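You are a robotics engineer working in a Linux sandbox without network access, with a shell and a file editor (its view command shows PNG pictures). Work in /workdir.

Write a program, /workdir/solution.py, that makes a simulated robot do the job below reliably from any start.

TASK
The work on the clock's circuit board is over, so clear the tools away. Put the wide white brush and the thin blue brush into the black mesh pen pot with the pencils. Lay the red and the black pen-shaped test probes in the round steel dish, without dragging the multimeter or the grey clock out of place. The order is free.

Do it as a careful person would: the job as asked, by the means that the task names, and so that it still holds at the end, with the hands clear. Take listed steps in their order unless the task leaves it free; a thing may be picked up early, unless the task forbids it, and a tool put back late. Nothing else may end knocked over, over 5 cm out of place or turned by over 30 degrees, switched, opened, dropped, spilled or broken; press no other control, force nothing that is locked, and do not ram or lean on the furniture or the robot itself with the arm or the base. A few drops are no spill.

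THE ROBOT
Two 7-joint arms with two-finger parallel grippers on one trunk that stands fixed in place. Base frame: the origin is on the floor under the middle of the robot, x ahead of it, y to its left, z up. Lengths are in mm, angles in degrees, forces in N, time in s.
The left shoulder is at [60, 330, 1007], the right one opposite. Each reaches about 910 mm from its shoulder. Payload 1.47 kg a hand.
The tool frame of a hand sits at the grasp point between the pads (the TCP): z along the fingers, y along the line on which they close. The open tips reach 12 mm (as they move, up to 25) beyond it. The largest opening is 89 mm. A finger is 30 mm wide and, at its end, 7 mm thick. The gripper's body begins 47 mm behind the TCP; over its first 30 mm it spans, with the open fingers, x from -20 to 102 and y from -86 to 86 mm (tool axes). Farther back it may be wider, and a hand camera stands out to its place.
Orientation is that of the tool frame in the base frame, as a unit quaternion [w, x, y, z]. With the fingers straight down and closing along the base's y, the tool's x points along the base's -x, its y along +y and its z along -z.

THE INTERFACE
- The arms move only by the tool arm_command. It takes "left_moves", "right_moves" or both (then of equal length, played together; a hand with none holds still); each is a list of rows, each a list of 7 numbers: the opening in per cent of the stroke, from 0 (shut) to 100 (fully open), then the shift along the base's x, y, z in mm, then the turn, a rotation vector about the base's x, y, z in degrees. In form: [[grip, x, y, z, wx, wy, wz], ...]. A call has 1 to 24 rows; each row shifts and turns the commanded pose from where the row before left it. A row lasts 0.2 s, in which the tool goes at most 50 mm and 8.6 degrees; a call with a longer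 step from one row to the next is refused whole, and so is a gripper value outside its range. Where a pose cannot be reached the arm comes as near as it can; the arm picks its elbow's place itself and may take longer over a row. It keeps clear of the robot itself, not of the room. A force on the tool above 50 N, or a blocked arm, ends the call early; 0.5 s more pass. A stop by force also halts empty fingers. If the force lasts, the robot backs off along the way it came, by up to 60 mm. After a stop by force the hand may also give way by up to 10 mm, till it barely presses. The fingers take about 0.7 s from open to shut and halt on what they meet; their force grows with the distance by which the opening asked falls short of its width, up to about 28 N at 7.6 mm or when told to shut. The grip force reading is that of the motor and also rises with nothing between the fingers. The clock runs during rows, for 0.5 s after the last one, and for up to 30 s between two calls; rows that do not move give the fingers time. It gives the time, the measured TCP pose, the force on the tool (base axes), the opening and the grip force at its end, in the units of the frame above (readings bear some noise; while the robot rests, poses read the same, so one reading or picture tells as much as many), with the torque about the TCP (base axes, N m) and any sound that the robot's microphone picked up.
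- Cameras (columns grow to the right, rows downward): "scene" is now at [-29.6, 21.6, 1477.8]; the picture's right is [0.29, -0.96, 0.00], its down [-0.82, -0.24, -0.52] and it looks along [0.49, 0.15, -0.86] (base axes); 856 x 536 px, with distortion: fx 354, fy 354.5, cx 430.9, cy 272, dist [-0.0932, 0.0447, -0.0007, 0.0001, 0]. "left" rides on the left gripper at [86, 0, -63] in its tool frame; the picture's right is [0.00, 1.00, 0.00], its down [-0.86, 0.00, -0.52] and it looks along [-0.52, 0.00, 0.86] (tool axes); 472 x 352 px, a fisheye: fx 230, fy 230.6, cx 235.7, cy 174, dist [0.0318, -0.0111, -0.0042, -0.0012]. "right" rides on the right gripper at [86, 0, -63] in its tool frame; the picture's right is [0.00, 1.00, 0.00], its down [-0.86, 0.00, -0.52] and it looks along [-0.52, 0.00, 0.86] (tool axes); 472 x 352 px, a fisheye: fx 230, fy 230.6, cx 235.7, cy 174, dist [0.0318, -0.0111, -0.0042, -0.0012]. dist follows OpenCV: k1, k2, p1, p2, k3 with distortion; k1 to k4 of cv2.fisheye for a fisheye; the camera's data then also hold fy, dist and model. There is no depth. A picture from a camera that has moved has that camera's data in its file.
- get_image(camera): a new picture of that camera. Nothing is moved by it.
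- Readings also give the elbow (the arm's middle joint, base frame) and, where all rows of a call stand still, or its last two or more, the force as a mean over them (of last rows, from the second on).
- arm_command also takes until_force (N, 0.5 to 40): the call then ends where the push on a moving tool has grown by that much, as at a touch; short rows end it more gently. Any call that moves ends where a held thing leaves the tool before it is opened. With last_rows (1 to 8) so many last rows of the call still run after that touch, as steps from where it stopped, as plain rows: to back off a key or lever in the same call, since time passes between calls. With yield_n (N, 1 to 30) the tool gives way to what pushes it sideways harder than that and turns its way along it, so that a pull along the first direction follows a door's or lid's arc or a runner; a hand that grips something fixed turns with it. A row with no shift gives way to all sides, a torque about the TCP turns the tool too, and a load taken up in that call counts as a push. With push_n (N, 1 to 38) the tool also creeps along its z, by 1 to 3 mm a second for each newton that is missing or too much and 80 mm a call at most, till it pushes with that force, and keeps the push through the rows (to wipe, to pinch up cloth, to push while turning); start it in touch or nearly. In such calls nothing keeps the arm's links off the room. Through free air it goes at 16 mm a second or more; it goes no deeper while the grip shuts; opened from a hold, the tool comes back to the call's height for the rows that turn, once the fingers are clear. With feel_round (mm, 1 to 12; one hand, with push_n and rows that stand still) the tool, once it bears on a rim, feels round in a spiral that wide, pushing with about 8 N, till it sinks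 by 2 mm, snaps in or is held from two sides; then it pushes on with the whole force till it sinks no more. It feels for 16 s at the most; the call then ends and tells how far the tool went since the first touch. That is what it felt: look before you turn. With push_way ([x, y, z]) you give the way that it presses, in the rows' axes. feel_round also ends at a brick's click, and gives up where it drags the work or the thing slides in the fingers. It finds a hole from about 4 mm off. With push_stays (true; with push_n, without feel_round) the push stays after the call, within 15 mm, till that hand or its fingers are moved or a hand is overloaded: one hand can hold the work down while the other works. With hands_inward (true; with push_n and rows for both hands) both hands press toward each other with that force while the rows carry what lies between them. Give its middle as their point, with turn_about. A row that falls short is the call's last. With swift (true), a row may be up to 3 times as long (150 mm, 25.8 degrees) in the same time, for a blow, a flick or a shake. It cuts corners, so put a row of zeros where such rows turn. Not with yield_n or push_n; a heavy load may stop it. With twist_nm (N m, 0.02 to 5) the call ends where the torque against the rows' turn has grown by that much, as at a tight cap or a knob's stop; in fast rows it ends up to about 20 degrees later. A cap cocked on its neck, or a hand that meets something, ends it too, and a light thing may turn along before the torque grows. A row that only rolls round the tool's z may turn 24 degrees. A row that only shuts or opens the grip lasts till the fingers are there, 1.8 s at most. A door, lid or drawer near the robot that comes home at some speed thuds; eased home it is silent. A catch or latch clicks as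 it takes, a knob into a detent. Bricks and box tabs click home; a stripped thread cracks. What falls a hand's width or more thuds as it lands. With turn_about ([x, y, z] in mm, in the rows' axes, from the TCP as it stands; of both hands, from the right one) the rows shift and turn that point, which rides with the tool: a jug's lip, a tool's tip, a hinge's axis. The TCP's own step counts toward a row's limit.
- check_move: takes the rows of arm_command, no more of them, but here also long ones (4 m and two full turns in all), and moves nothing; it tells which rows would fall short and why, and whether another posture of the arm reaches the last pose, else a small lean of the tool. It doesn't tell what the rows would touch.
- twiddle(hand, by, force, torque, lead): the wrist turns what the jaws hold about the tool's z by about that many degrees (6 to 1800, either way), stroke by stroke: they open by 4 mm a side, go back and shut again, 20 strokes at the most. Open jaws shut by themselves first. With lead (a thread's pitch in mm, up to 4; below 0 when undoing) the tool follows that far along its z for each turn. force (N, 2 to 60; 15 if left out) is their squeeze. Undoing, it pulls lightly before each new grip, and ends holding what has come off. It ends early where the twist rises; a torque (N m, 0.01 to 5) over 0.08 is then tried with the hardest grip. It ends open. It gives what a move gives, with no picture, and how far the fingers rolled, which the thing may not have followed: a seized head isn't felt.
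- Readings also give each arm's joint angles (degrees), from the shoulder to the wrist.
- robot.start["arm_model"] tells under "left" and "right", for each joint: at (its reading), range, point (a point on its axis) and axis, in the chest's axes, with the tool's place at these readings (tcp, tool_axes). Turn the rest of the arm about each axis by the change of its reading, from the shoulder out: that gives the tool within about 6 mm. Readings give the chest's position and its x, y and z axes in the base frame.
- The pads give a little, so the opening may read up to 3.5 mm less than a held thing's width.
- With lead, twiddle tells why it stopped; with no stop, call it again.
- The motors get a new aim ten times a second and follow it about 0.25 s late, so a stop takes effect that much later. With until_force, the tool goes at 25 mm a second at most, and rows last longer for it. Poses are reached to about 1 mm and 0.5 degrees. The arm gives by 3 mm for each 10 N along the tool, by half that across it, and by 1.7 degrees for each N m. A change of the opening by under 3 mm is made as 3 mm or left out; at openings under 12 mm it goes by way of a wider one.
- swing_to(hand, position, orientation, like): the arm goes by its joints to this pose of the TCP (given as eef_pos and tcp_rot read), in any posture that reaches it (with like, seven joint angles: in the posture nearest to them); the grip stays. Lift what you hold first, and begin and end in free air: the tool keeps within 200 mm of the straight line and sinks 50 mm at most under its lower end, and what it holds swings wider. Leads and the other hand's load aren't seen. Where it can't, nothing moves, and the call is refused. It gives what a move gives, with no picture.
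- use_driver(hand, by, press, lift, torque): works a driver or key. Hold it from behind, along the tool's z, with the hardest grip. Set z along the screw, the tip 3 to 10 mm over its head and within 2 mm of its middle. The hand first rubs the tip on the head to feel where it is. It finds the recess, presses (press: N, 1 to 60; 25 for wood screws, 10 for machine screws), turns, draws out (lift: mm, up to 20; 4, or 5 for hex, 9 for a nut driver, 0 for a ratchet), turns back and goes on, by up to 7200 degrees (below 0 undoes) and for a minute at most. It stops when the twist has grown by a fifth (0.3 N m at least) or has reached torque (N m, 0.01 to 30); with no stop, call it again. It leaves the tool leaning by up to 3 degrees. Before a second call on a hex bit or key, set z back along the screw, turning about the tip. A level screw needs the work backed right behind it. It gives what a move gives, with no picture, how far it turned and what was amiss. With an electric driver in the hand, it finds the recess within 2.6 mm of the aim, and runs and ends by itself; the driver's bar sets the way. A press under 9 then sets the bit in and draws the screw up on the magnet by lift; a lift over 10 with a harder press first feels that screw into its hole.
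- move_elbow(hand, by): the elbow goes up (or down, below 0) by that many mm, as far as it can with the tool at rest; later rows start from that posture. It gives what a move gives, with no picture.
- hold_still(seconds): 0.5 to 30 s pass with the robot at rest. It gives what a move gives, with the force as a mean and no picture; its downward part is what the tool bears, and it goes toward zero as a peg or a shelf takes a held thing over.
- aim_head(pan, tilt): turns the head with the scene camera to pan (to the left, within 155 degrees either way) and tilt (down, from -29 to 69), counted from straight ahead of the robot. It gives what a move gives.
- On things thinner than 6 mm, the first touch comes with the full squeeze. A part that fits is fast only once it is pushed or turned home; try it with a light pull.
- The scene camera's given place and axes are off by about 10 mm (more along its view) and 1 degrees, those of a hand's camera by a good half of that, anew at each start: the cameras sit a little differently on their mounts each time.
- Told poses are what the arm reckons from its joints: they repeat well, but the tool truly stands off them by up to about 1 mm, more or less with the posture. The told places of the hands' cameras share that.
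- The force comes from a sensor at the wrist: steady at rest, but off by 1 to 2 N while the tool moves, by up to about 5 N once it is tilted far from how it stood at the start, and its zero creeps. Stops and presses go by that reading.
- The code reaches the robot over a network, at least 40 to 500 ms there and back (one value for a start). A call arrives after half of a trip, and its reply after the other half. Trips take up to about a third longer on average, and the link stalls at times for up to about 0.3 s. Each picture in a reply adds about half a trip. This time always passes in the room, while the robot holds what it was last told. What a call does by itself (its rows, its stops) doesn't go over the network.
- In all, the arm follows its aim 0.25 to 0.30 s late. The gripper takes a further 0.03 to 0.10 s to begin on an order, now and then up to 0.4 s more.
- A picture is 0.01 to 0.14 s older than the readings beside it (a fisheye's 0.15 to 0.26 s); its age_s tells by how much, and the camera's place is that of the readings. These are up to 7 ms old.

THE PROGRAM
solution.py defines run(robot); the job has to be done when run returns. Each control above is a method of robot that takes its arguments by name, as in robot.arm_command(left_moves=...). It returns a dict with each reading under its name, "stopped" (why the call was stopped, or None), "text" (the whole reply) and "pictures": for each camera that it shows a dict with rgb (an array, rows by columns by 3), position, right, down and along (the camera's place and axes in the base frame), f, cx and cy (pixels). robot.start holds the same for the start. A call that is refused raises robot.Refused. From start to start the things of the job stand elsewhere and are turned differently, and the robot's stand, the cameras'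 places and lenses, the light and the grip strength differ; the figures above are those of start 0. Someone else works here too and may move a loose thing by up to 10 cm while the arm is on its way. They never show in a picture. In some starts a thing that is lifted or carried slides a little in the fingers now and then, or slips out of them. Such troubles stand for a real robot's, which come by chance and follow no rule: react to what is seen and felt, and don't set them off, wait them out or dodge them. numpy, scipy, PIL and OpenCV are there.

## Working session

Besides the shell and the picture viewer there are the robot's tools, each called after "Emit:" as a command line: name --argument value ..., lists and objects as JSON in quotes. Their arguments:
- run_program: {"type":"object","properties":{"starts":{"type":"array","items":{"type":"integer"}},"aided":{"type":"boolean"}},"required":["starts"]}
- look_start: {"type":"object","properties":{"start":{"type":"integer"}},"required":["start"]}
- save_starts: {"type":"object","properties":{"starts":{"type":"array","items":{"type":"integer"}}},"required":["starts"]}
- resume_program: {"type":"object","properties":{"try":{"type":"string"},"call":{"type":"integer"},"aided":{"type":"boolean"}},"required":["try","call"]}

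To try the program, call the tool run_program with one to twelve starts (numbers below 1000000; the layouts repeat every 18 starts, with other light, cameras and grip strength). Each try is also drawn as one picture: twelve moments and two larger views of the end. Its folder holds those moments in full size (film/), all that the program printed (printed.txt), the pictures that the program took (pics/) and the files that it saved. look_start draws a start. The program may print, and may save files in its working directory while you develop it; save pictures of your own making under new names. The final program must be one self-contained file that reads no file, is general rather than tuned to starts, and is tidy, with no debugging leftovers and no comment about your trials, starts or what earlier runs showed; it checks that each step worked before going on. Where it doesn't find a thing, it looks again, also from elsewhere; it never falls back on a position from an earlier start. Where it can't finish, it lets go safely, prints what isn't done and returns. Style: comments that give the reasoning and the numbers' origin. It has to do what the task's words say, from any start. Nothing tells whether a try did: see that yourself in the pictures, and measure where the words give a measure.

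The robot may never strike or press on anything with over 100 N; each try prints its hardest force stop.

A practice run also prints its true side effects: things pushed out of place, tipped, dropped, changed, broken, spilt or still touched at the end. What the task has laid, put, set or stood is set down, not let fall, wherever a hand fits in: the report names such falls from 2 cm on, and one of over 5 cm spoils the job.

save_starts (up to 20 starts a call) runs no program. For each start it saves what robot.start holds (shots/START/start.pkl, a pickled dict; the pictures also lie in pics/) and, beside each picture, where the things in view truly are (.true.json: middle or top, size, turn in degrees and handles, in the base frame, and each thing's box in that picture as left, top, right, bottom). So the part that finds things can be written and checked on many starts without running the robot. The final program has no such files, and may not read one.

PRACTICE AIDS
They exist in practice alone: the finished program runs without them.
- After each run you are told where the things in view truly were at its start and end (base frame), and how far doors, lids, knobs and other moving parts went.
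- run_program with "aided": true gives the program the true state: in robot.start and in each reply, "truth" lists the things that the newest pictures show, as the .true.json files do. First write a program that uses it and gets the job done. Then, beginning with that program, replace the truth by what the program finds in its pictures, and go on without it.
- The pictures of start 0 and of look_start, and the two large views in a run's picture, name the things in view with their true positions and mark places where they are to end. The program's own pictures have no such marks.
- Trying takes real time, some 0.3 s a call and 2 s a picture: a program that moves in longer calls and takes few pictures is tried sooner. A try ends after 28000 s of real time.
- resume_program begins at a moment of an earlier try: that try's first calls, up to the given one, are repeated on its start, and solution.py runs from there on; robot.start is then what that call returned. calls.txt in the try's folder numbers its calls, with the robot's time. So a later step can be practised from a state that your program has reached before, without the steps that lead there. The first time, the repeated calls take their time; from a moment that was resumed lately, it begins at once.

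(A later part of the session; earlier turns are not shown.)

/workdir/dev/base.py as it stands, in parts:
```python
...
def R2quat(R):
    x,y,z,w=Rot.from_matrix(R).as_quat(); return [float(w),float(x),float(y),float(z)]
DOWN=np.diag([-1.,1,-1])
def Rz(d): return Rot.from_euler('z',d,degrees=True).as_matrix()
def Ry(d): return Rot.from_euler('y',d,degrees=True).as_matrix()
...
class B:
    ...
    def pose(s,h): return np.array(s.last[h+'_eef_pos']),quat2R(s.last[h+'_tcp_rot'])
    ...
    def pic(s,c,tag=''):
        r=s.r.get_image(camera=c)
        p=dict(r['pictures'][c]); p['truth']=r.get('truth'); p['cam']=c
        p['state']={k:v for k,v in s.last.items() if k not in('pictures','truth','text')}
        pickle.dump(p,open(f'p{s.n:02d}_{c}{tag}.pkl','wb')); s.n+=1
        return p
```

View /workdir/v/a.png

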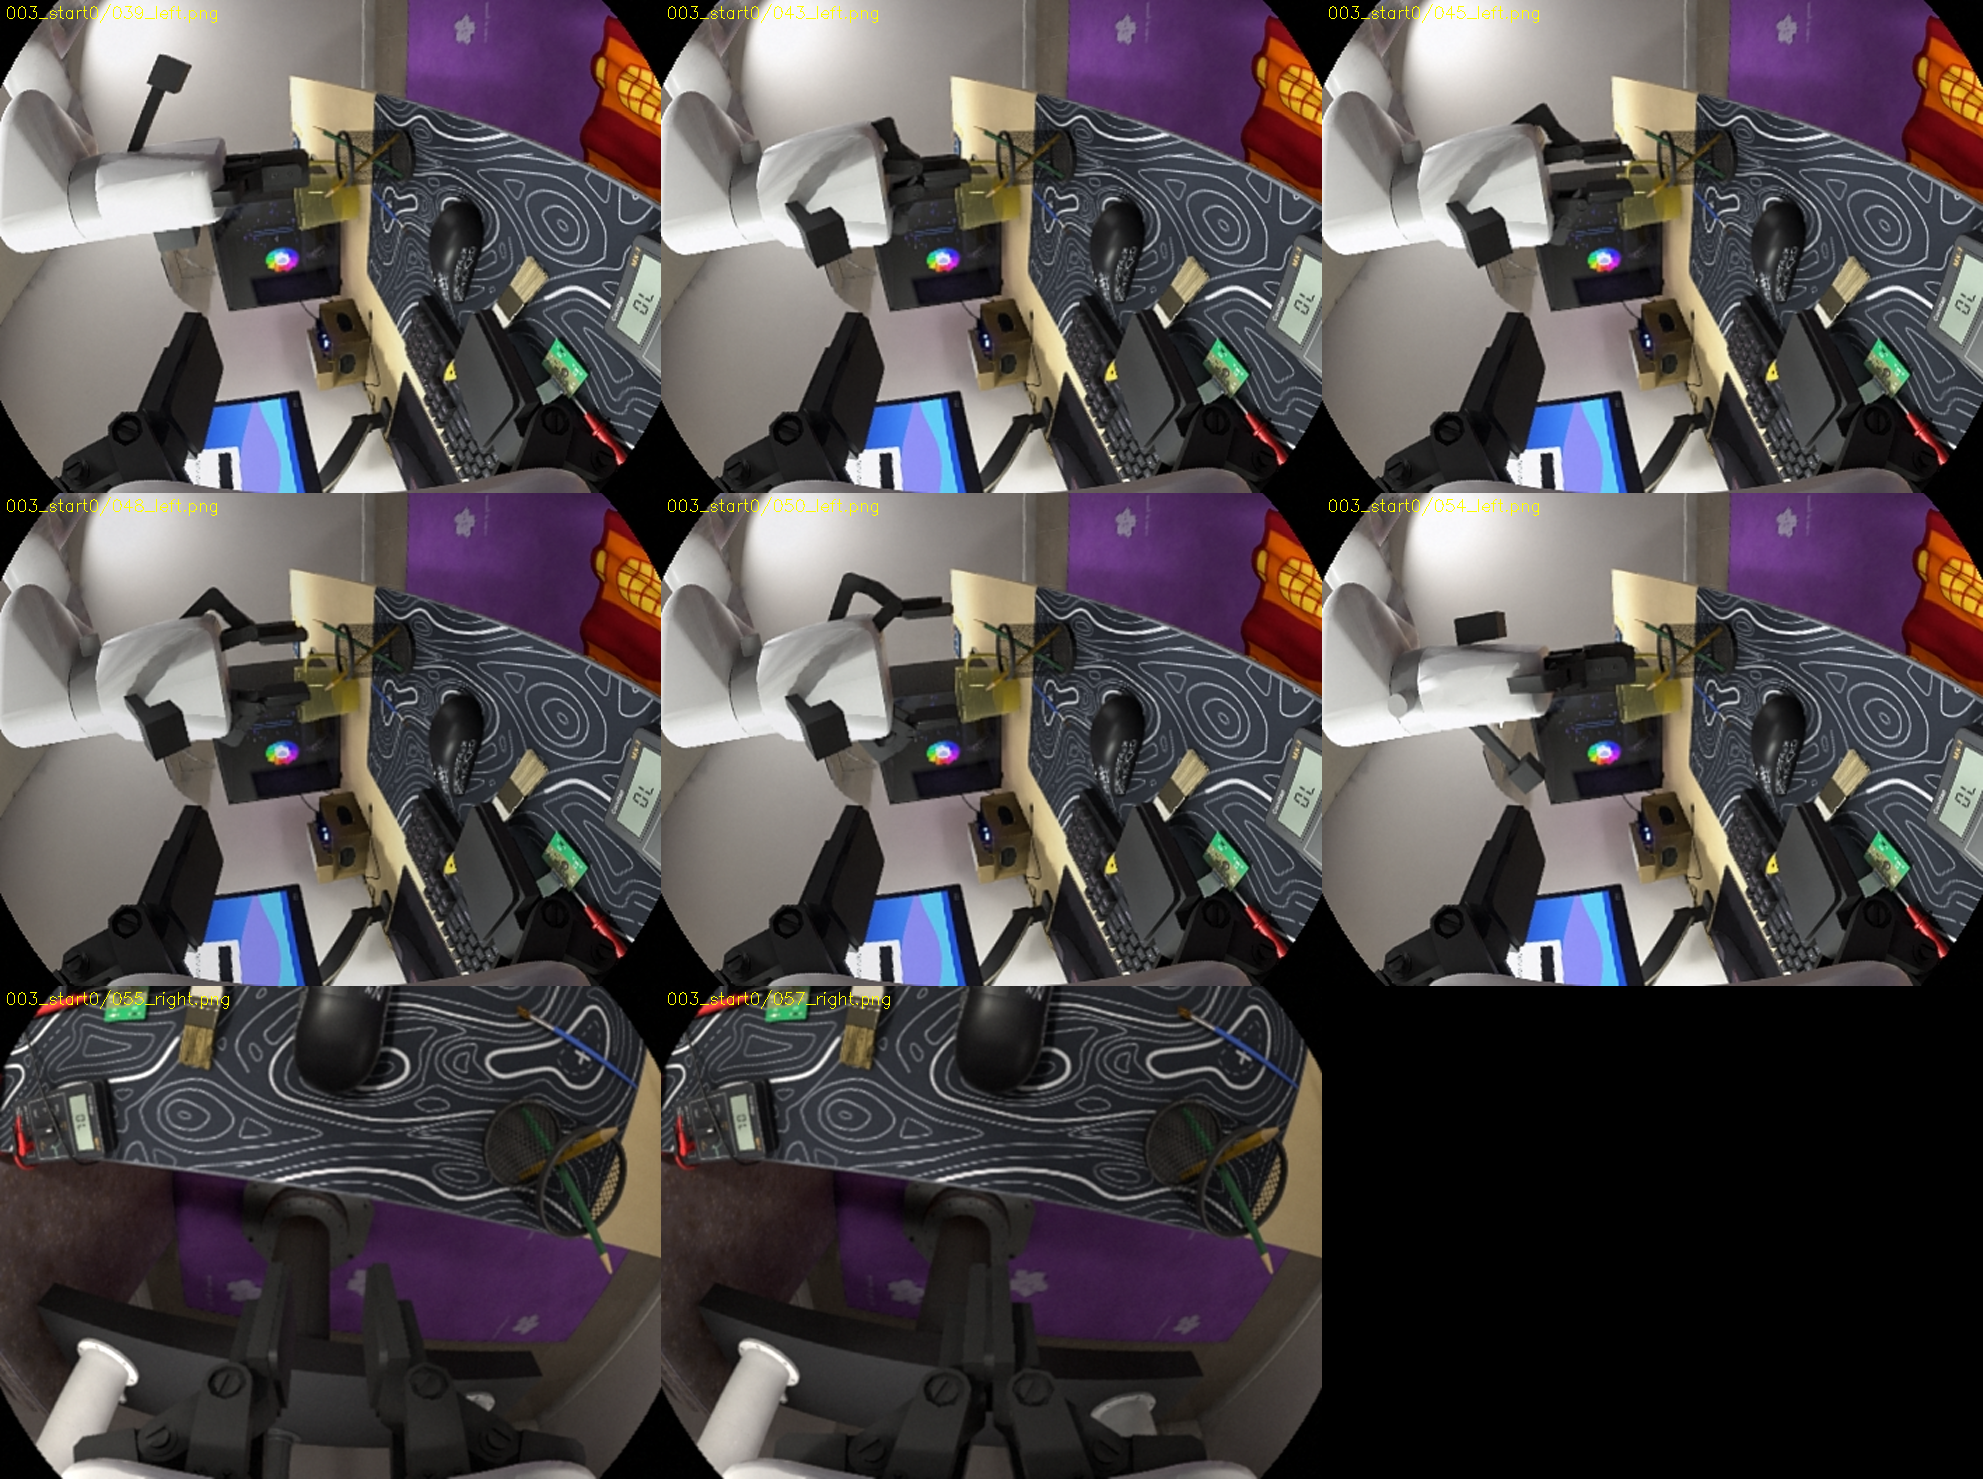

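```bash
cd /workdir; grep -E "^right to \[490.  30. 750" runs/003_start0/printed.txt | cut -c1-300
cat > dev/cam.py <<'E'
import numpy as np, cv2, pickle
def project(p,P):
    R=np.array([p['right'],p['down'],p['along']]); X=(P-np.array(p['position']))@R.T
    d=p['dist']
    if p['model']=='fisheye':
        r=np.hypot(X[...,0],X[...,1])+1e-9; t=np.arctan2(r,X[...,2]); t2=t*t
        s=t*(1+t2*(d[0]+t2*(d[1]+t2*(d[2]+t2*d[3]))))/r
        u,v=X[...,0]*s,X[...,1]*s; bad=t>1.15
    else:
        z=np.maximum(X[...,2],1e-3);x,y=X[...,0]/z,X[...,1]/z;r2=x*x+y*y
        k=1+r2*(d[0]+r2*(d[1]+r2*d[4]))
        u=x*k+2*d[2]*x*y+d[3]*(r2+2*x*x); v=y*k+d[2]*(r2+2*y*y)+2*d[3]*x*y; bad=r2>2.5
    uv=np.stack([u*p['f']+p['cx'],v*p['fy']+p['cy']],-1); uv[bad]=-1e3
    return uv
def ortho(p,x0,x1,y0,y1,z=753,res=1.):
    xs=np.arange(x1,x0,-res); ys=np.arange(y1,y0,-res)
    P=np.stack(np.broadcast_arrays(xs[:,None],ys[None,:],z),-1).astype(float)
    uv=project(p,P).astype(np.float32)
    return cv2.remap(p['rgb'],uv[...,0],uv[...,1],cv2.INTER_CUBIC)
def load(f): return pickle.load(open(f,'rb'))
def save(f,im): cv2.imwrite(f,np.ascontiguousarray(im[...,::-1]))
E
python3 - <<'E'
import sys; sys.path.insert(0,'dev')
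from cam import *
L=lambda f: (lambda r: list(r['pictures'].values())[0])(load('runs/002_start0/'+f))
im=ortho(L('p07_scene.pkl'),200,1200,-900,900)
for x in range(200,1201,100): cv2.putText(im,str(x),(0,1200-x),0,.5,(255,255,0)); cv2.line(im,(0,1200-x),(40,1200-x),(255,255,0))
for y in range(-900,901,100): cv2.putText(im,str(y),(900-y,990),0,.5,(255,255,0)); cv2.line(im,(900-y,960),(900-y,1000),(255,255,0))
save('v/a.png',im)
E
```

```text
right to [490.  30. 750.] err [ 0.4  0.1 15.1] [0. 0. 0.] stopped in row 15 (right hand): the force on the tool changed by as much as was asked; the commanded pose now lies on the row's line, as far along as the tool got [39.8, 33.3, 0.1, 106.4, -0.1, 40.3, -140.0] F [0.4, 0.2, 1.1] gap 88.9 0.2 t 1
right to [490.  30. 750.] err [ 0.7  0.1 24. ] [0. 0. 0.] stopped in row 10 (right hand): the force on the tool changed by as much as was asked; the commanded pose now lies on the row's line, as far along as the tool got [39.3, 32.3, 0.6, 106.3, -0.5, 41.4, -139.7] F [0.1, 0.0, 0.9] gap 60.0 0.4 t 1
right to [490.  30. 750.] err [ 0.3  0.6 27.1] [0. 0. 0.] stopped in row 9 (right hand): the force on the tool changed by as much as was asked; the commanded pose now lies on the row's line, as far along as the tool got [39.0, 32.0, 1.1, 106.3, -0.8, 41.8, -139.5] F [0.2, 0.0, 1.1] gap 39.9 0.0 t 23
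right to [490.  30. 750.] err [-0.2  0.8 28. ] [0. 0. 0.] stopped in row 8 (right hand): the force on the tool changed by as much as was asked; the commanded pose now lies on the row's line, as far along as the tool got [38.7, 31.8, 1.4, 106.4, -1.1, 41.8, -139.2] F [0.3, 0.2, 0.7] gap 24.7 0.0 t 30
right to [490.  30. 750.] err [-0.2  0.3 27.8] [0. 0. 0.] stopped in row 8 (right hand): the force on the tool changed by as much as was asked; the commanded pose now lies on the row's line, as far along as the tool got [38.4, 31.8, 1.8, 106.4, -1.4, 41.9, -139.1] F [0.2, 0.0, 1.2] gap 12.2 0.0 t 36
right to [490.  30. 750.] err [ 0.4  0.5 27.3] [0. 0. 0.] stopped in row 8 (right hand): the force on the tool changed by as much as was asked; the commanded pose now lies on the row's line, as far along as the tool got [38.0, 32.0, 2.1, 106.2, -1.6, 41.9, -138.9] F [-0.1, -0.2, 1.3] gap 0.0 22.3 t 
```

View /workdir/v/a.png

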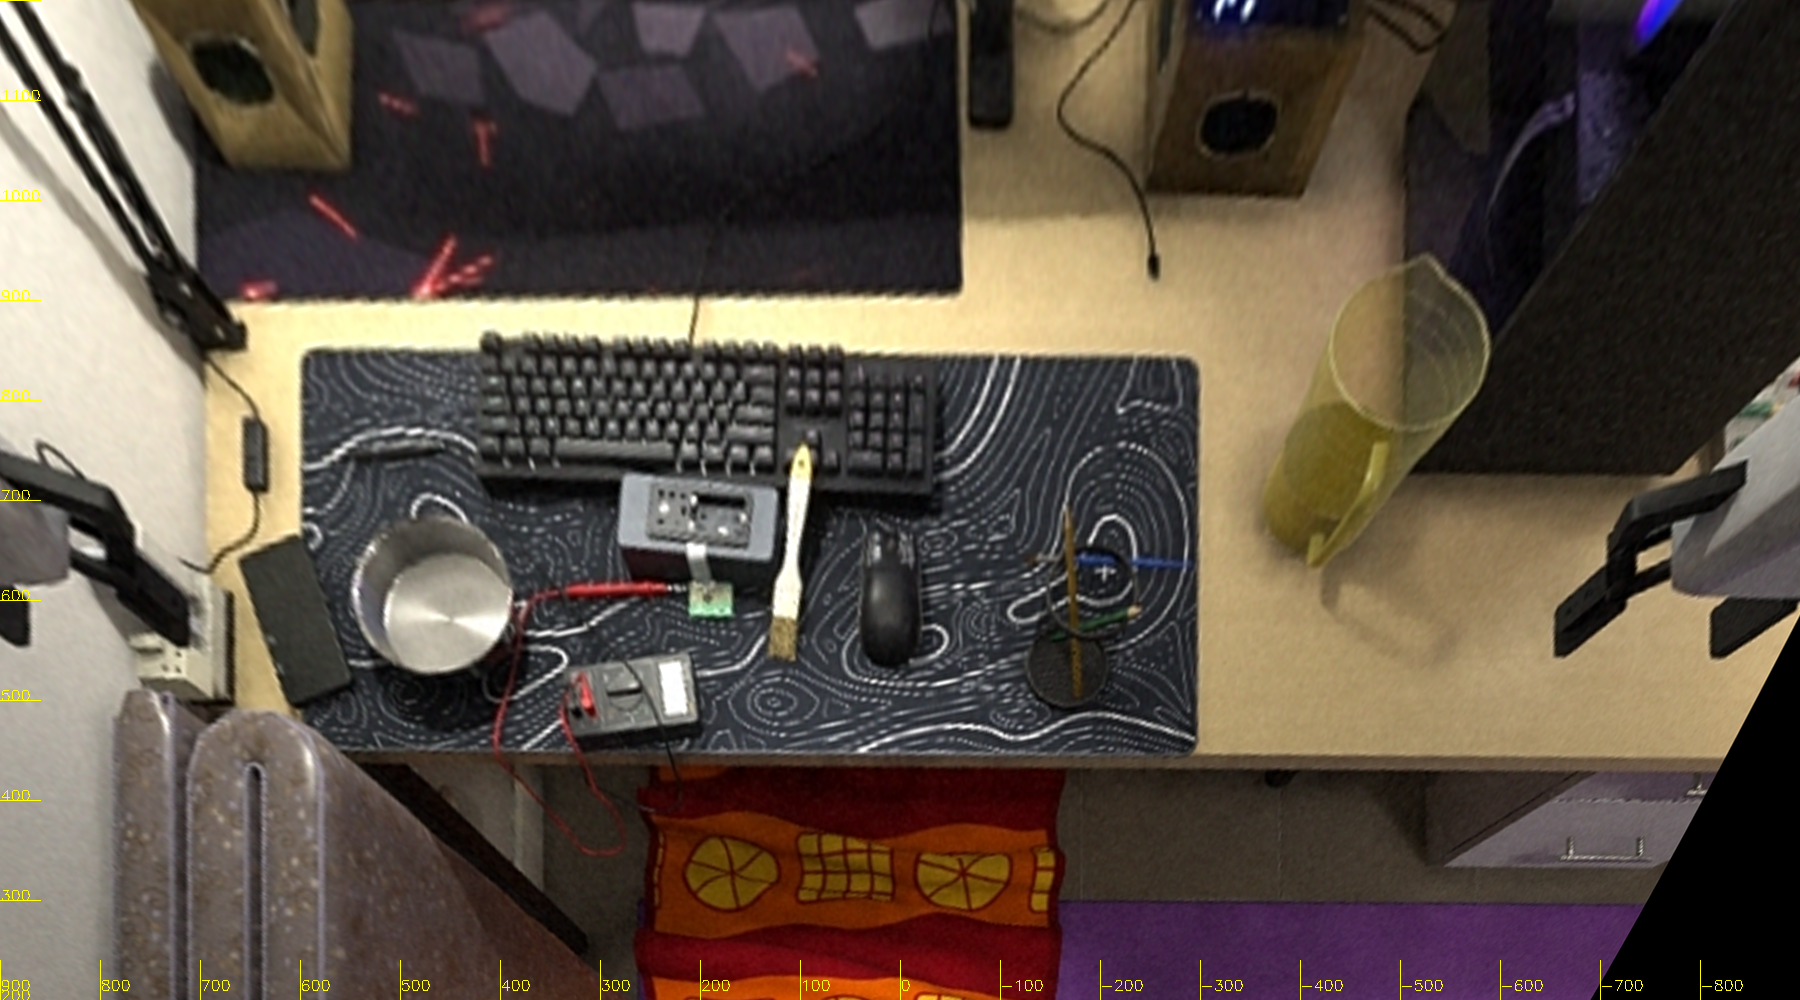

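```bash
cd /workdir; cat > dev/kin.py <<'E'
import numpy as np
from scipy.spatial.transform import Rotation as Rot
def axrot(a,t):
    K=np.array([[0,-a[2],a[1]],[a[2],0,-a[0]],[-a[1],a[0],0]])
    return np.eye(3)+np.sin(t)*K+(1-np.cos(t))*K@K
class Arm:
    def __init__(s,start,h):
        m=start['arm_model'][h]; c=np.array(start['chest position'])
        s.at=np.array(m['at']); s.rng=np.array(m['range']); s.pt=np.array(m['point'])+c
        s.ax=np.array(m['axis']); s.ax/=np.linalg.norm(s.ax,axis=1)[:,None]
        s.tcp=np.array(m['tcp'])+c; s.R0=Rot.from_matrix(np.array(m['tool_axes']).T).as_matrix()
    def fk(s,q):
        R=np.eye(3);t=np.zeros(3);P=[];A=[]
        for i in range(7):
            P.append(R@s.pt[i]+t);A.append(R@s.ax[i])
            Ri=axrot(s.ax[i],np.radians(q[i]-s.at[i]))
            t=t+R@(s.pt[i]-Ri@s.pt[i]);R=R@Ri
        return R@s.tcp+t,R@s.R0,np.array(P),np.array(A)
    def ik(s,p,R,q,j3=0,it=60):
        q=np.array(q,float)
        for k in range(it):
            p0,R0,P,A=s.fk(q)
            e=np.r_[(p-p0)/300,Rot.from_matrix(R@R0.T).as_rotvec(),np.radians(j3-q[2])]
            if np.abs(e).max()<1e-3: return q
            J=np.vstack([np.cross(A,p0-P).T/300,A.T,np.eye(7)[2]])
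            d=np.degrees(np.linalg.solve(J.T@J+1e-3*np.eye(7),J.T@e)); d*=min(1,25/np.abs(d).max())
            q=q+d
        return None
    def postures(s,p,R,j3=0):
        out=[]
        d=p-R[:,2]*247-s.pt[0]; j1=np.degrees(np.arctan2(d[1],d[0]))*s.ax[0][2]
        for j5,j6 in((0,60),(0,-40),(90,50),(-90,50)):
            q=s.ik(p,R,[j1,10,j3,100,j5,j6,0],j3)
            if q is None: continue
            q=(q+180)%360-180
            if not any(np.abs(q-o).max()<3 for o in out): out.append(q)
        return [q for q in out if s.margin(q)>0]
    def margin(s,q): return min((q-s.rng[:,0]).min(),(s.rng[:,1]-q).min())
E
cat > dev/t1.py <<'E'
import sys; sys.path.insert(0,'dev')
from kin import *; from base import *
np.set_printoptions(precision=0,suppress=True,linewidth=200)
st=pickle.load(open('shots/0/start.pkl','rb'))
L,Rr=Arm(st,'left'),Arm(st,'right')
print(L.fk([132.5, -60.1, -115.7, 67.7, -52.3, 81.0, -169.9])[0],Rr.fk([46.4, 14.7, -9.8, 101.5, 2.9, 64.0, 25.5])[0])
for s in range(18):
    d=pickle.load(open(f'shots/{s}/start.pkl','rb')); print(s,d['left_joint angles'],d['left_elbow'],d['right_joint angles'],d['right_elbow'])
CAM=np.array([86,0,-63.])
def view(c,yaw,tilt):
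    R=Rz(yaw)@Ry(tilt)@DOWN
    return np.array(c)-R@CAM,R
for A,vs in((L,[((520,330,1080),40,10),((620,480,1020),110,25),((760,480,1020),190,31),((700,280,1020),170,25),((560,230,1020),100,20)]),(Rr,[((520,-100,1090),-40,10),((560,-220,1060),-100,25),((720,-160,1060),-170,31),((660,40,1040),-150,25)])):
  for v in vs:
    p,R=view(*v); print(v,p,[ (q,A.fk(q)[2][3]) for q in A.postures(p,R)])
E
python3 dev/t1.py
```

```text
[699. 480. 879.] [489.   1. 950.]
0 [64.2, -45.1, -36.1, 127.0, -24.6, 91.8, -143.9] [11.1, 502.9, 1243.9] [44.3, -12.8, 4.6, 100.7, 1.0, 92.1, -131.2] [47.1, -337.1, 1303.9]
1 [64.5, -45.3, -32.6, 116.4, -23.1, 102.8, -145.2] [9.0, 502.3, 1245.1] [27.3, 2.1, 7.6, 92.2, -0.3, 85.8, -145.0] [111.9, -294.9, 1298.0]
2 [49.5, -27.9, -31.4, 117.7, -14.1, 86.8, -158.1] [16.9, 422.0, 1287.0] [26.8, 1.2, 6.3, 86.3, -0.2, 92.4, -146.9] [110.0, -298.0, 1299.1]
3 [79.2, -41.6, -31.1, 112.6, -20.6, 103.7, -130.2] [57.0, 493.0, 1256.0] [25.2, 4.9, 12.4, 93.3, -1.0, 82.0, -142.3] [124.0, -288.0, 1294.9]
4 [63.8, -50.0, -30.9, 116.3, -24.5, 107.7, -145.1] [-2.0, 516.9, 1230.0] [35.6, -9.9, 3.9, 106.8, 0.7, 83.0, -140.6] [59.0, -325.9, 1305.0]
5 [-57.9, -41.6, 31.7, 125.0, 20.5, 92.0, 147.6] [-2.0, 179.0, 1255.9] [43.9, -14.3, 4.1, 101.2, 1.0, 93.0, -132.1] [42.0, -342.1, 1303.8]
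6 [76.4, -44.3, -41.1, 121.5, -27.6, 94.2, -137.8] [52.0, 508.9, 1244.0] [39.6, -1.6, 4.3, 89.8, 0.0, 91.8, -136.1] [91.9, -299.0, 1301.1]
7 [49.5, -35.2, -26.6, 121.8, -14.8, 90.5, -153.0] [-7.0, 445.0, 1273.0] [36.4, -9.5, 3.2, 105.9, 0.5, 83.7, -140.4] [61.1, -326.0, 1305.1]
8 [37.7, -34.6, -19.9, 125.7, -11.1, 87.3, -158.4] [-28.1, 421.0, 1276.2] [5.4, 16.3, 29.1, 73.4, -7.9, 92.2, -146.8] [182.9, -292.9, 1275.1]
9 [68.7, -38.1, -35.8, 113.1, -21.4, 98.7, -144.3] [34.8, 477.9, 1264.1] [52.8, -16.8, -14.2, 111.6, -4.0, 84.8, -140.3] [48.0, -366.0, 1302.0]
10 [58.4, -44.9, -30.6, 119.6, -21.4, 100.4, -148.3] [-9.2, 493.0, 1246.0] [36.2, -7.6, 4.7, 104.5, 0.6, 83.1, -139.2] [68.0, -319.0, 1303.9]
11 [74.0, -39.9, -40.6, 120.4, -24.7, 91.8, -140.2] [50.1, 491.1, 1257.2] [35.3, -10.7, 3.4, 106.1, 0.6, 84.6, -141.4] [56.0, -329.0, 1305.0]
12 [75.4, -44.8, -41.0, 122.5, -27.6, 93.9, -138.3] [47.9, 510.9, 1243.1] [44.1, -15.5, 3.2, 102.3, 0.9, 93.1, -132.7] [38.0, -347.0, 1303.1]
13 [66.6, -45.0, -23.9, 115.1, -17.5, 106.6, -136.3] [11.1, 497.0, 1248.2] [5.3, 7.2, 25.9, 86.8, -3.2, 86.6, -148.7] [141.0, -299.1, 1292.0]
14 [56.6, -45.3, -31.5, 126.4, -21.9, 94.1, -148.3] [-14.0, 493.1, 1244.8] [38.0, -7.2, 3.5, 107.7, 0.5, 79.4, -138.6] [70.1, -317.9, 1304.0]
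15 [82.6, -52.7, -36.4, 111.0, -30.7, 112.4, -134.3] [64.1, 539.9, 1218.0] [44.5, -13.4, 4.3, 102.5, 1.0, 91.0, -131.3] [44.9, -338.8, 1303.9]
16 [73.8, -41.1, -42.2, 125.3, -26.1, 87.7, -139.4] [48.0, 495.9, 1253.1] [35.5, -10.8, 3.3, 107.4, 0.6, 83.4, -141.3] [54.9, -330.1, 1305.0]
17 [75.3, -36.6, -42.7, 122.1, -23.9, 86.8, -139.9] [58.0, 478.0, 1265.0] [45.4, -14.9, -7.2, 114.2, -1.9, 80.6, -141.3] [47.0, -353.0, 1304.0]
((520, 330, 1080), 40, 10) [ 576.  377. 1003.] [(array([  -8.,   15.,    0.,   90.,    5.,   83., -149.]), array([ 187.,  347., 1275.]))]
((620, 480, 1020), 110, 25) [602. 528. 927.] [(array([ -29.,   25.,   -0.,   92.,   27.,   69., -110.]), array([ 211.,  414., 1249.]))]
((760, 480, 1020), 190, 31) [719. 473. 922.] [(array([-12.,  24.,   0., 105.,   4.,  20.,  -5.]), array([ 225.,  366., 1252.]))]
((700, 280, 1020), 170, 25) [649. 289. 927.] [(array([  4.,  11.,   0., 120.,   7.,  24., -12.]), array([ 169.,  323., 1284.]))]
((560, 230, 1020), 100, 20) [550. 288. 931.] [(array([ -3.,   5.,   0., 120.,  24.,  56., -97.]), array([ 136.,  334., 1295.])), (array([  -6.,   34.,    0.,   79., -158.,  -67.,   85.]), array([ 265.,  353., 1222.]))]
((520, -100, 1090), -40, 10) [ 576. -147. 1013.] [(array([  16.,   19.,    0.,   85.,    8.,   82., -126.]), array([ 199., -291., 1267.]))]
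((560, -220, 1060), -100, 25) [ 551. -271.  967.] [(array([ -3.,   2.,   0., 117.,  29.,  60., -98.]), array([ 125., -333., 1298.])), (array([  -7.,   32.,    0.,   77., -154.,  -71.,   85.]), array([ 260., -353., 1227.]))]
((720, -160, 1060), -170, 31) [ 679. -167.  962.] [(array([ 15.,  15.,  -0., 111.,  -7.,  23.,  10.]), array([ 183., -297., 1276.]))]
((660, 40, 1040), -150, 25) [616.  14. 947.] [(array([ 32.,  21.,  -0., 103.,  -2.,  31.,   3.]), array([ 189., -249., 1263.]))]
```

```bash
cd /workdir; cat > dev/e3.py <<'E'
CAM=np.array([86,0,-63.])
def view(c,yaw,tilt):
    R=Rz(yaw)@Ry(tilt)@DOWN
    return np.array(c)-R@CAM,R
def swing(b,A,h,p,R):
    q0=np.array(b.last[h+'_joint angles'])
    qs=A.postures(p,R); q=min(qs,key=lambda q:abs(q[4]))
    try:
        b.last=b.r.swing_to(hand=h,position=[float(x) for x in p],orientation=R2quat(R),like=[float(x) for x in q])
    except b.r.Refused as e:
        print('REFUSED',e); return
    p1,R1=b.pose(h)
    print(h,'swing',np.round(p),'err',np.round(p1-p,1),b.last['stopped'],np.round(q),b.last[h+'_joint angles'],b.last[h+'_elbow'],b.last['t'])
def run(robot):
    b=B(robot); A={h:Arm(robot.start,h) for h in('left','right')}
    VR=[((520,-100,1090),-40,10),((560,-220,1070),-100,25),((720,-160,1070),-170,31),((660,40,1040),-150,25),((520,-60,1070),-200,20)]
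    VL=[((520,330,1080),40,10),((620,480,1020),110,25),((760,480,1020),190,31),((700,280,1020),170,25),((540,260,1020),100,20)]
    for v in VR:
        swing(b,A['right'],'right',*view(*v)); b.pic('right')
    swing(b,A['right'],'right',*view((450,-330,1150),-180,10))
    for v in VL:
        swing(b,A['left'],'left',*view(*v)); b.pic('left')
    swing(b,A['left'],'left',*view((450,400,1150),180,10))
    robot.aim_head(pan=12,tilt=50)
    b.pic('scene')
E
cat dev/base.py dev/kin.py dev/e3.py > solution.py
```

```text
(no output)
```

Emit:
run_program --starts '[5,1]' --aided true

```text
start 5: the program ran to its end; ended at 38 s after 24 calls; force stops 0; side effects: none; picture: runs/004_start5/film.png
truly, at the start (base frame, mm): flat brush middle [629.0, 156.0, 774.0], turned 171.0 degrees; pen pot middle [530.0, -116.0, 802.0], turned -169.0 degrees; fine brush middle [624.0, -205.0, 756.0], turned -8.0 degrees; test probe middle [583.0, 361.0, 760.0], turned 97.0 degrees; steel parts dish middle [580.0, 510.0, 774.0], turned -90.0 degrees; test probe middle [755.0, 530.0, 758.0], turned -174.0 degrees; multimeter middle [510.0, 316.0, 766.0], turned -1.0 degrees; alarm clock middle [655.0, 246.0, 772.0], turned -95.0 degrees; range dial middle [510.0, 312.0, 783.0], turned to 135.0 degrees (shut 0.0, open 270.0); test lead plug middle [518.0, 278.0, 787.0], turned -1.0 degrees; test lead plug middle [517.0, 264.0, 787.0], turned -1.0 degrees; short pencil middle [519.0, -123.0, 823.0], turned -169.0 degrees; short pencil middle [541.0, -110.0, 823.0], turned -169.0 degrees; test lead middle [475.0, 339.0, 687.0]; ribbon cable middle [617.0, 246.0, 777.0], its own corners [[614.0, 254.0, 762.0], [614.0, 237.0, 762.0], [627.0, 237.0, 788.0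], [628.0, 254.0, 788.0]], 53% lying open; clock circuit board middle [599.0, 239.0, 757.0], turned -90.0 degrees
truly, at the end (base frame, mm): flat brush middle [629.0, 156.0, 774.0], turned 171.0 degrees; pen pot middle [530.0, -116.0, 802.0], turned -169.0 degrees; fine brush middle [624.0, -205.0, 756.0], turned -8.0 degrees; test probe middle [583.0, 361.0, 760.0], turned 97.0 degrees; steel parts dish middle [580.0, 510.0, 774.0], turned -90.0 degrees; test probe middle [755.0, 530.0, 758.0], turned -174.0 degrees; multimeter middle [510.0, 316.0, 766.0], turned -1.0 degrees; alarm clock middle [655.0, 246.0, 772.0], turned -95.0 degrees; range dial middle [510.0, 312.0, 783.0], turned to 135.0 degrees (shut 0.0, open 270.0); test lead plug middle [518.0, 278.0, 787.0], turned -1.0 degrees; test lead plug middle [517.0, 264.0, 787.0], turned -1.0 degrees; short pencil middle [519.0, -123.0, 823.0], turned -169.0 degrees; short pencil middle [541.0, -110.0, 823.0], turned -169.0 degrees; test lead middle [475.0, 339.0, 687.0]; ribbon cable middle [617.0, 246.0, 777.0], its own corners [[614.0, 254.0, 762.0], [614.0, 237.0, 762.0], [627.0, 237.0, 788.0], [628.0, 254.0, 788.0]], 53% lying open; plastic jug middle [684.0, -363.0, 818.0], turned -10.0 degrees
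truly, parts that move: range dial turns from 0 (shut) to 270 (open) degrees: 135 at the start, 135 to 135 on the way, 135 at the end; menu mouse button slides from 0 (shut) to 1 (open) mm: -0 at the start, -0 to -0 on the way, -0 at the end; keypad enter key slides from 0 (shut) to 4 (open) mm: -0 at the start, -0 to -0 on the way, -0 at the end; main mouse button slides from 0 (shut) to 1 (open) mm: -0 at the start, -0 to -0 on the way, -0 at the end; keypad period key slides from 0 (shut) to 4 (open) mm: -0 at the start, -0 to -0 on the way, -0 at the end; scroll wheel turns from 0 (shut) to 360 (open) degrees: -0 at the start, -0 to -0 on the way, -0 at the end; computer power button slides from 0 (shut) to 2 (open) mm: -0 at the start, -0 to -0 on the way, -0 at the end; keypad plus key slides from 0 (shut) to 4 (open) mm: -0 at the start, -0 to -0 on the way, -0 at the end
right swing [ 576. -147. 1013.] err [-0.6  1.6 -0.2] None [  16.   19.    0.   85.    8.   82. -126.] [15.4, 18.6, 0.8, 84.8, 8.3, 82.1, -125.7] [197.9, -291.1, 1268.0] 2.4
right swing [ 551. -271.  977.] err [0.4 1.1 0.2] None [ -3.   2.   0. 116.  28.  62. -97.] [5.0, 2.2, -8.1, 116.0, 28.7, 62.1, -96.9] [122.9, -332.1, 1298.2] 5.0
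right swing [ 679. -167.  972.] err [ 0.1 -0.1 -0.3] None [ 15.  14.  -0. 111.  -6.  24.  10.] [15.2, 14.5, -0.2, 110.4, -5.8, 24.5, 9.6] [180.1, -298.1, 1278.0] 9.2
right swing [616.  14. 947.] err [-0.2  0.4  0.1] None [ 32.  21.  -0. 103.  -2.  31.   3.] [32.4, 20.5, -0.4, 103.1, -2.1, 31.2, 3.8] [187.9, -249.2, 1263.0] 10.8
right swing [464. -40. 981.] err [-0.1 -0.2  0.6] None [ 42.  -2.  -0. 120. -22.  54.  74.] [42.1, -2.1, 0.2, 120.6, -21.9, 53.6, 74.0] [91.1, -302.3, 1302.0] 13.4
right swing [ 376. -330. 1073.] err [-0.2 -0.1 -0. ] None [ -0. -41.  -0. 137.   0.  74.  -0.] [-0.1, -40.7, -0.1, 137.0, 0.2, 73.5, 0.0] [-90.9, -330.0, 1263.2] 16.2
left swing [ 576.  377. 1003.] err [0.  0.2 0.1] None [  -8.   15.    0.   90.    5.   83. -149.] [-11.0, 15.5, 3.9, 90.3, 4.4, 82.7, -148.1] [187.0, 351.1, 1274.9] 23.1
left swing [602. 528. 927.] err [ 0.2 -0.  -0.1] None [ -29.   25.   -0.   92.   27.   69. -110.] [-29.3, 25.4, 0.1, 91.8, 26.5, 69.4, -110.1] [211.2, 414.9, 1249.0] 25.1
left swing [719. 473. 922.] err [0.2 0.1 0.7] None [-12.  24.   0. 105.   3.  20.  -5.] [-12.3, 24.3, 0.0, 105.1, 4.2, 19.5, -6.0] [224.9, 366.1, 1252.2] 28.4
left swing [649. 289. 927.] err [-0.1 -0.4  0.5] None [  4.  11.   0. 120.   6.  24. -12.] [3.1, 11.2, 0.6, 119.6, 5.4, 24.4, -10.5] [168.1, 324.0, 1283.9] 30.1
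left swing [530. 318. 931.] err [-0.2  0.3  0.4] None [  -7.    2.    0.  123.   24.   57. -100.] [-11.0, 1.5, 4.1, 123.1, 23.9, 56.7, -100.2] [119.0, 338.2, 1299.0] 33.1
left swing [ 376.  400. 1073.] err [-0.4 -0.4 -0.1] None [-14. -39.  -0. 136.   3.  73. -15.] [-13.7, -38.9, -0.2, 136.0, 2.2, 73.0, -14.2] [-79.0, 295.9, 1268.1] 36.0

start 1: the program ran to its end; ended at 29 s after 24 calls; force stops 0; side effects: none; picture: runs/004_start1/film.png
truly, at the start (base frame, mm): flat brush middle [629.0, 106.0, 774.0], turned 171.0 degrees; pen pot middle [550.0, -164.0, 802.0], turned 103.0 degrees; fine brush middle [589.0, -87.0, 756.0], turned 0.0 degrees; test probe middle [607.0, 271.0, 759.0], turned -88.0 degrees; steel parts dish middle [580.0, 460.0, 774.0], turned -90.0 degrees; test probe middle [656.0, 350.0, 759.0], turned -90.0 degrees; multimeter middle [500.0, 233.0, 766.0], turned -16.0 degrees; alarm clock middle [655.0, 196.0, 772.0], turned -95.0 degrees; short pencil middle [543.0, -153.0, 823.0], turned 103.0 degrees; short pencil middle [557.0, -175.0, 823.0], turned 103.0 degrees; computer mouse middle [597.0, 11.0, 773.0], turned -91.0 degrees; menu mouse button middle [635.0, -6.0, 775.0], slid to -0.0 (shut 0.0, open 1.0); main mouse button middle [636.0, 26.0, 775.0], slid to -0.0 (shut 0.0, open 1.0); test lead plug middle [494.0, 181.0, 787.0], turned -16.0 degrees; range dial middle [499.0, 229.0, 783.0], turned to 135.0 degrees (shut 0.0, open 270.0); test lead plug middle [498.0, 194.0, 787.0], turned -16.0 degrees
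truly, at the end (base frame, mm): flat brush middle [629.0, 106.0, 774.0], turned 171.0 degrees; pen pot middle [550.0, -164.0, 802.0], turned 103.0 degrees; fine brush middle [589.0, -87.0, 756.0], turned 0.0 degrees; test probe middle [607.0, 271.0, 759.0], turned -88.0 degrees; steel parts dish middle [580.0, 460.0, 774.0], turned -90.0 degrees; test probe middle [656.0, 350.0, 759.0], turned -90.0 degrees; multimeter middle [500.0, 233.0, 766.0], turned -16.0 degrees; alarm clock middle [655.0, 196.0, 772.0], turned -95.0 degrees; short pencil middle [557.0, -175.0, 823.0], turned 103.0 degrees; short pencil middle [543.0, -153.0, 823.0], turned 103.0 degrees; range dial middle [499.0, 229.0, 783.0], turned to 135.0 degrees (shut 0.0, open 270.0); test lead plug middle [498.0, 194.0, 787.0], turned -16.0 degrees; test lead plug middle [494.0, 181.0, 787.0], turned -16.0 degrees; test lead middle [508.0, 235.0, 733.0]; test lead middle [472.0, 322.0, 680.0]; travel adaptor middle [499.0, 686.0, 798.0], turned -90.0 degrees
truly, parts that move: menu mouse button slides from 0 (shut) to 1 (open) mm: -0 at the start, -0 to -0 on the way, -0 at the end; main mouse button slides from 0 (shut) to 1 (open) mm: -0 at the start, -0 to -0 on the way, -0 at the end; range dial turns from 0 (shut) to 270 (open) degrees: 135 at the start, 135 to 135 on the way, 135 at the end; keypad enter key slides from 0 (shut) to 4 (open) mm: -0 at the start, -0 to -0 on the way, -0 at the end; keypad period key slides from 0 (shut) to 4 (open) mm: -0 at the start, -0 to -0 on the way, -0 at the end; keypad three key slides from 0 (shut) to 4 (open) mm: -0 at the start, -0 to -0 on the way, -0 at the end; scroll wheel turns from 0 (shut) to 360 (open) degrees: -0 at the start, -0 to -0 on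 the way, -0 at the end; keypad plus key slides from 0 (shut) to 4 (open) mm: -0 at the start, -0 to -0 on the way, -0 at the end
right swing [ 576. -147. 1013.] err [ 0.5  0.1 -0.9] None [  16.   19.    0.   85.    8.   82. -126.] [16.9, 19.1, -1.2, 84.2, 8.7, 82.7, -125.9] [200.0, -289.1, 1267.1] 1.2
right swing [ 551. -271.  977.] err [0.5 1.3 0. ] None [ -3.   2.   0. 116.  28.  62. -97.] [6.8, 2.1, -9.8, 116.1, 28.5, 61.9, -96.7] [123.2, -330.9, 1298.0] 3.8
right swing [ 679. -167.  972.] err [ 0.1 -0.4 -0.5] None [ 15.  14.  -0. 111.  -6.  24.  10.] [15.0, 14.5, 0.1, 110.5, -6.4, 24.4, 10.3] [180.0, -297.9, 1277.9] 7.6
right swing [616.  14. 947.] err [-0.5  0.1 -0.1] None [ 32.  21.  -0. 103.  -2.  31.   3.] [32.2, 20.5, -0.2, 103.0, -1.8, 31.5, 3.5] [188.8, -249.0, 1263.0] 8.9
right swing [464. -40. 981.] err [-0.1 -0.6  0.2] None [ 42.  -2.  -0. 120. -22.  54.  74.] [42.0, -1.9, 0.3, 120.3, -21.8, 54.0, 74.3] [92.2, -300.9, 1301.9] 11.3
right swing [ 376. -330. 1073.] err [-0.5  0.1 -0. ] None [ -0. -41.  -0. 137.  -0.  74.  -0.] [0.0, -40.7, 0.2, 137.0, -0.2, 73.6, 0.4] [-91.1, -330.1, 1263.0] 13.8
left swing [ 576.  377. 1003.] err [ 0.3  0.4 -0. ] None [  -8.   15.    0.   90.    5.   83. -149.] [-7.8, 15.6, 0.0, 90.0, 5.4, 83.0, -148.7] [188.0, 347.8, 1275.1] 16.2
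left swing [602. 528. 927.] err [-0.5  0.6  0.2] None [ -29.   25.   -0.   92.   27.   69. -110.] [-28.9, 25.4, -0.4, 91.8, 26.7, 69.4, -110.1] [210.9, 413.9, 1249.1] 18.0
left swing [719. 473. 922.] err [ 0.2 -0.4 -0.1] None [-12.  24.   0. 105.   4.  20.  -5.] [-12.2, 24.4, 0.0, 105.2, 4.1, 19.3, -5.7] [225.0, 366.2, 1252.0] 21.0
left swing [649. 289. 927.] err [ 0.  -0.1  0.1] None [  4.  11.   0. 120.   7.  24. -12.] [3.6, 11.3, 0.0, 119.5, 6.3, 24.6, -11.8] [168.9, 323.0, 1284.1] 22.4
left swing [530. 318. 931.] err [-0.3  0.3  0. ] None [  -7.    2.    0.  123.   24.   57. -100.] [-10.1, 1.4, 3.3, 123.2, 23.9, 56.4, -100.1] [118.9, 337.0, 1299.0] 25.1
left swing [ 376.  400. 1073.] err [-0.5  0.5 -0.4] None [-14. -39.  -0. 136.   3.  73. -15.] [-13.6, -38.8, -0.4, 135.9, 2.2, 73.1, -14.2] [-79.0, 297.1, 1268.0] 27.7
```

```bash
cd /workdir; cat > dev/quiet.py <<'E'
import builtins
def print(*a,**k):
    with open('log.txt','a') as f: builtins.print(*a,file=f)
E
cat dev/quiet.py dev/base.py dev/kin.py dev/e3.py > solution.py
```

```text
(no output)
```

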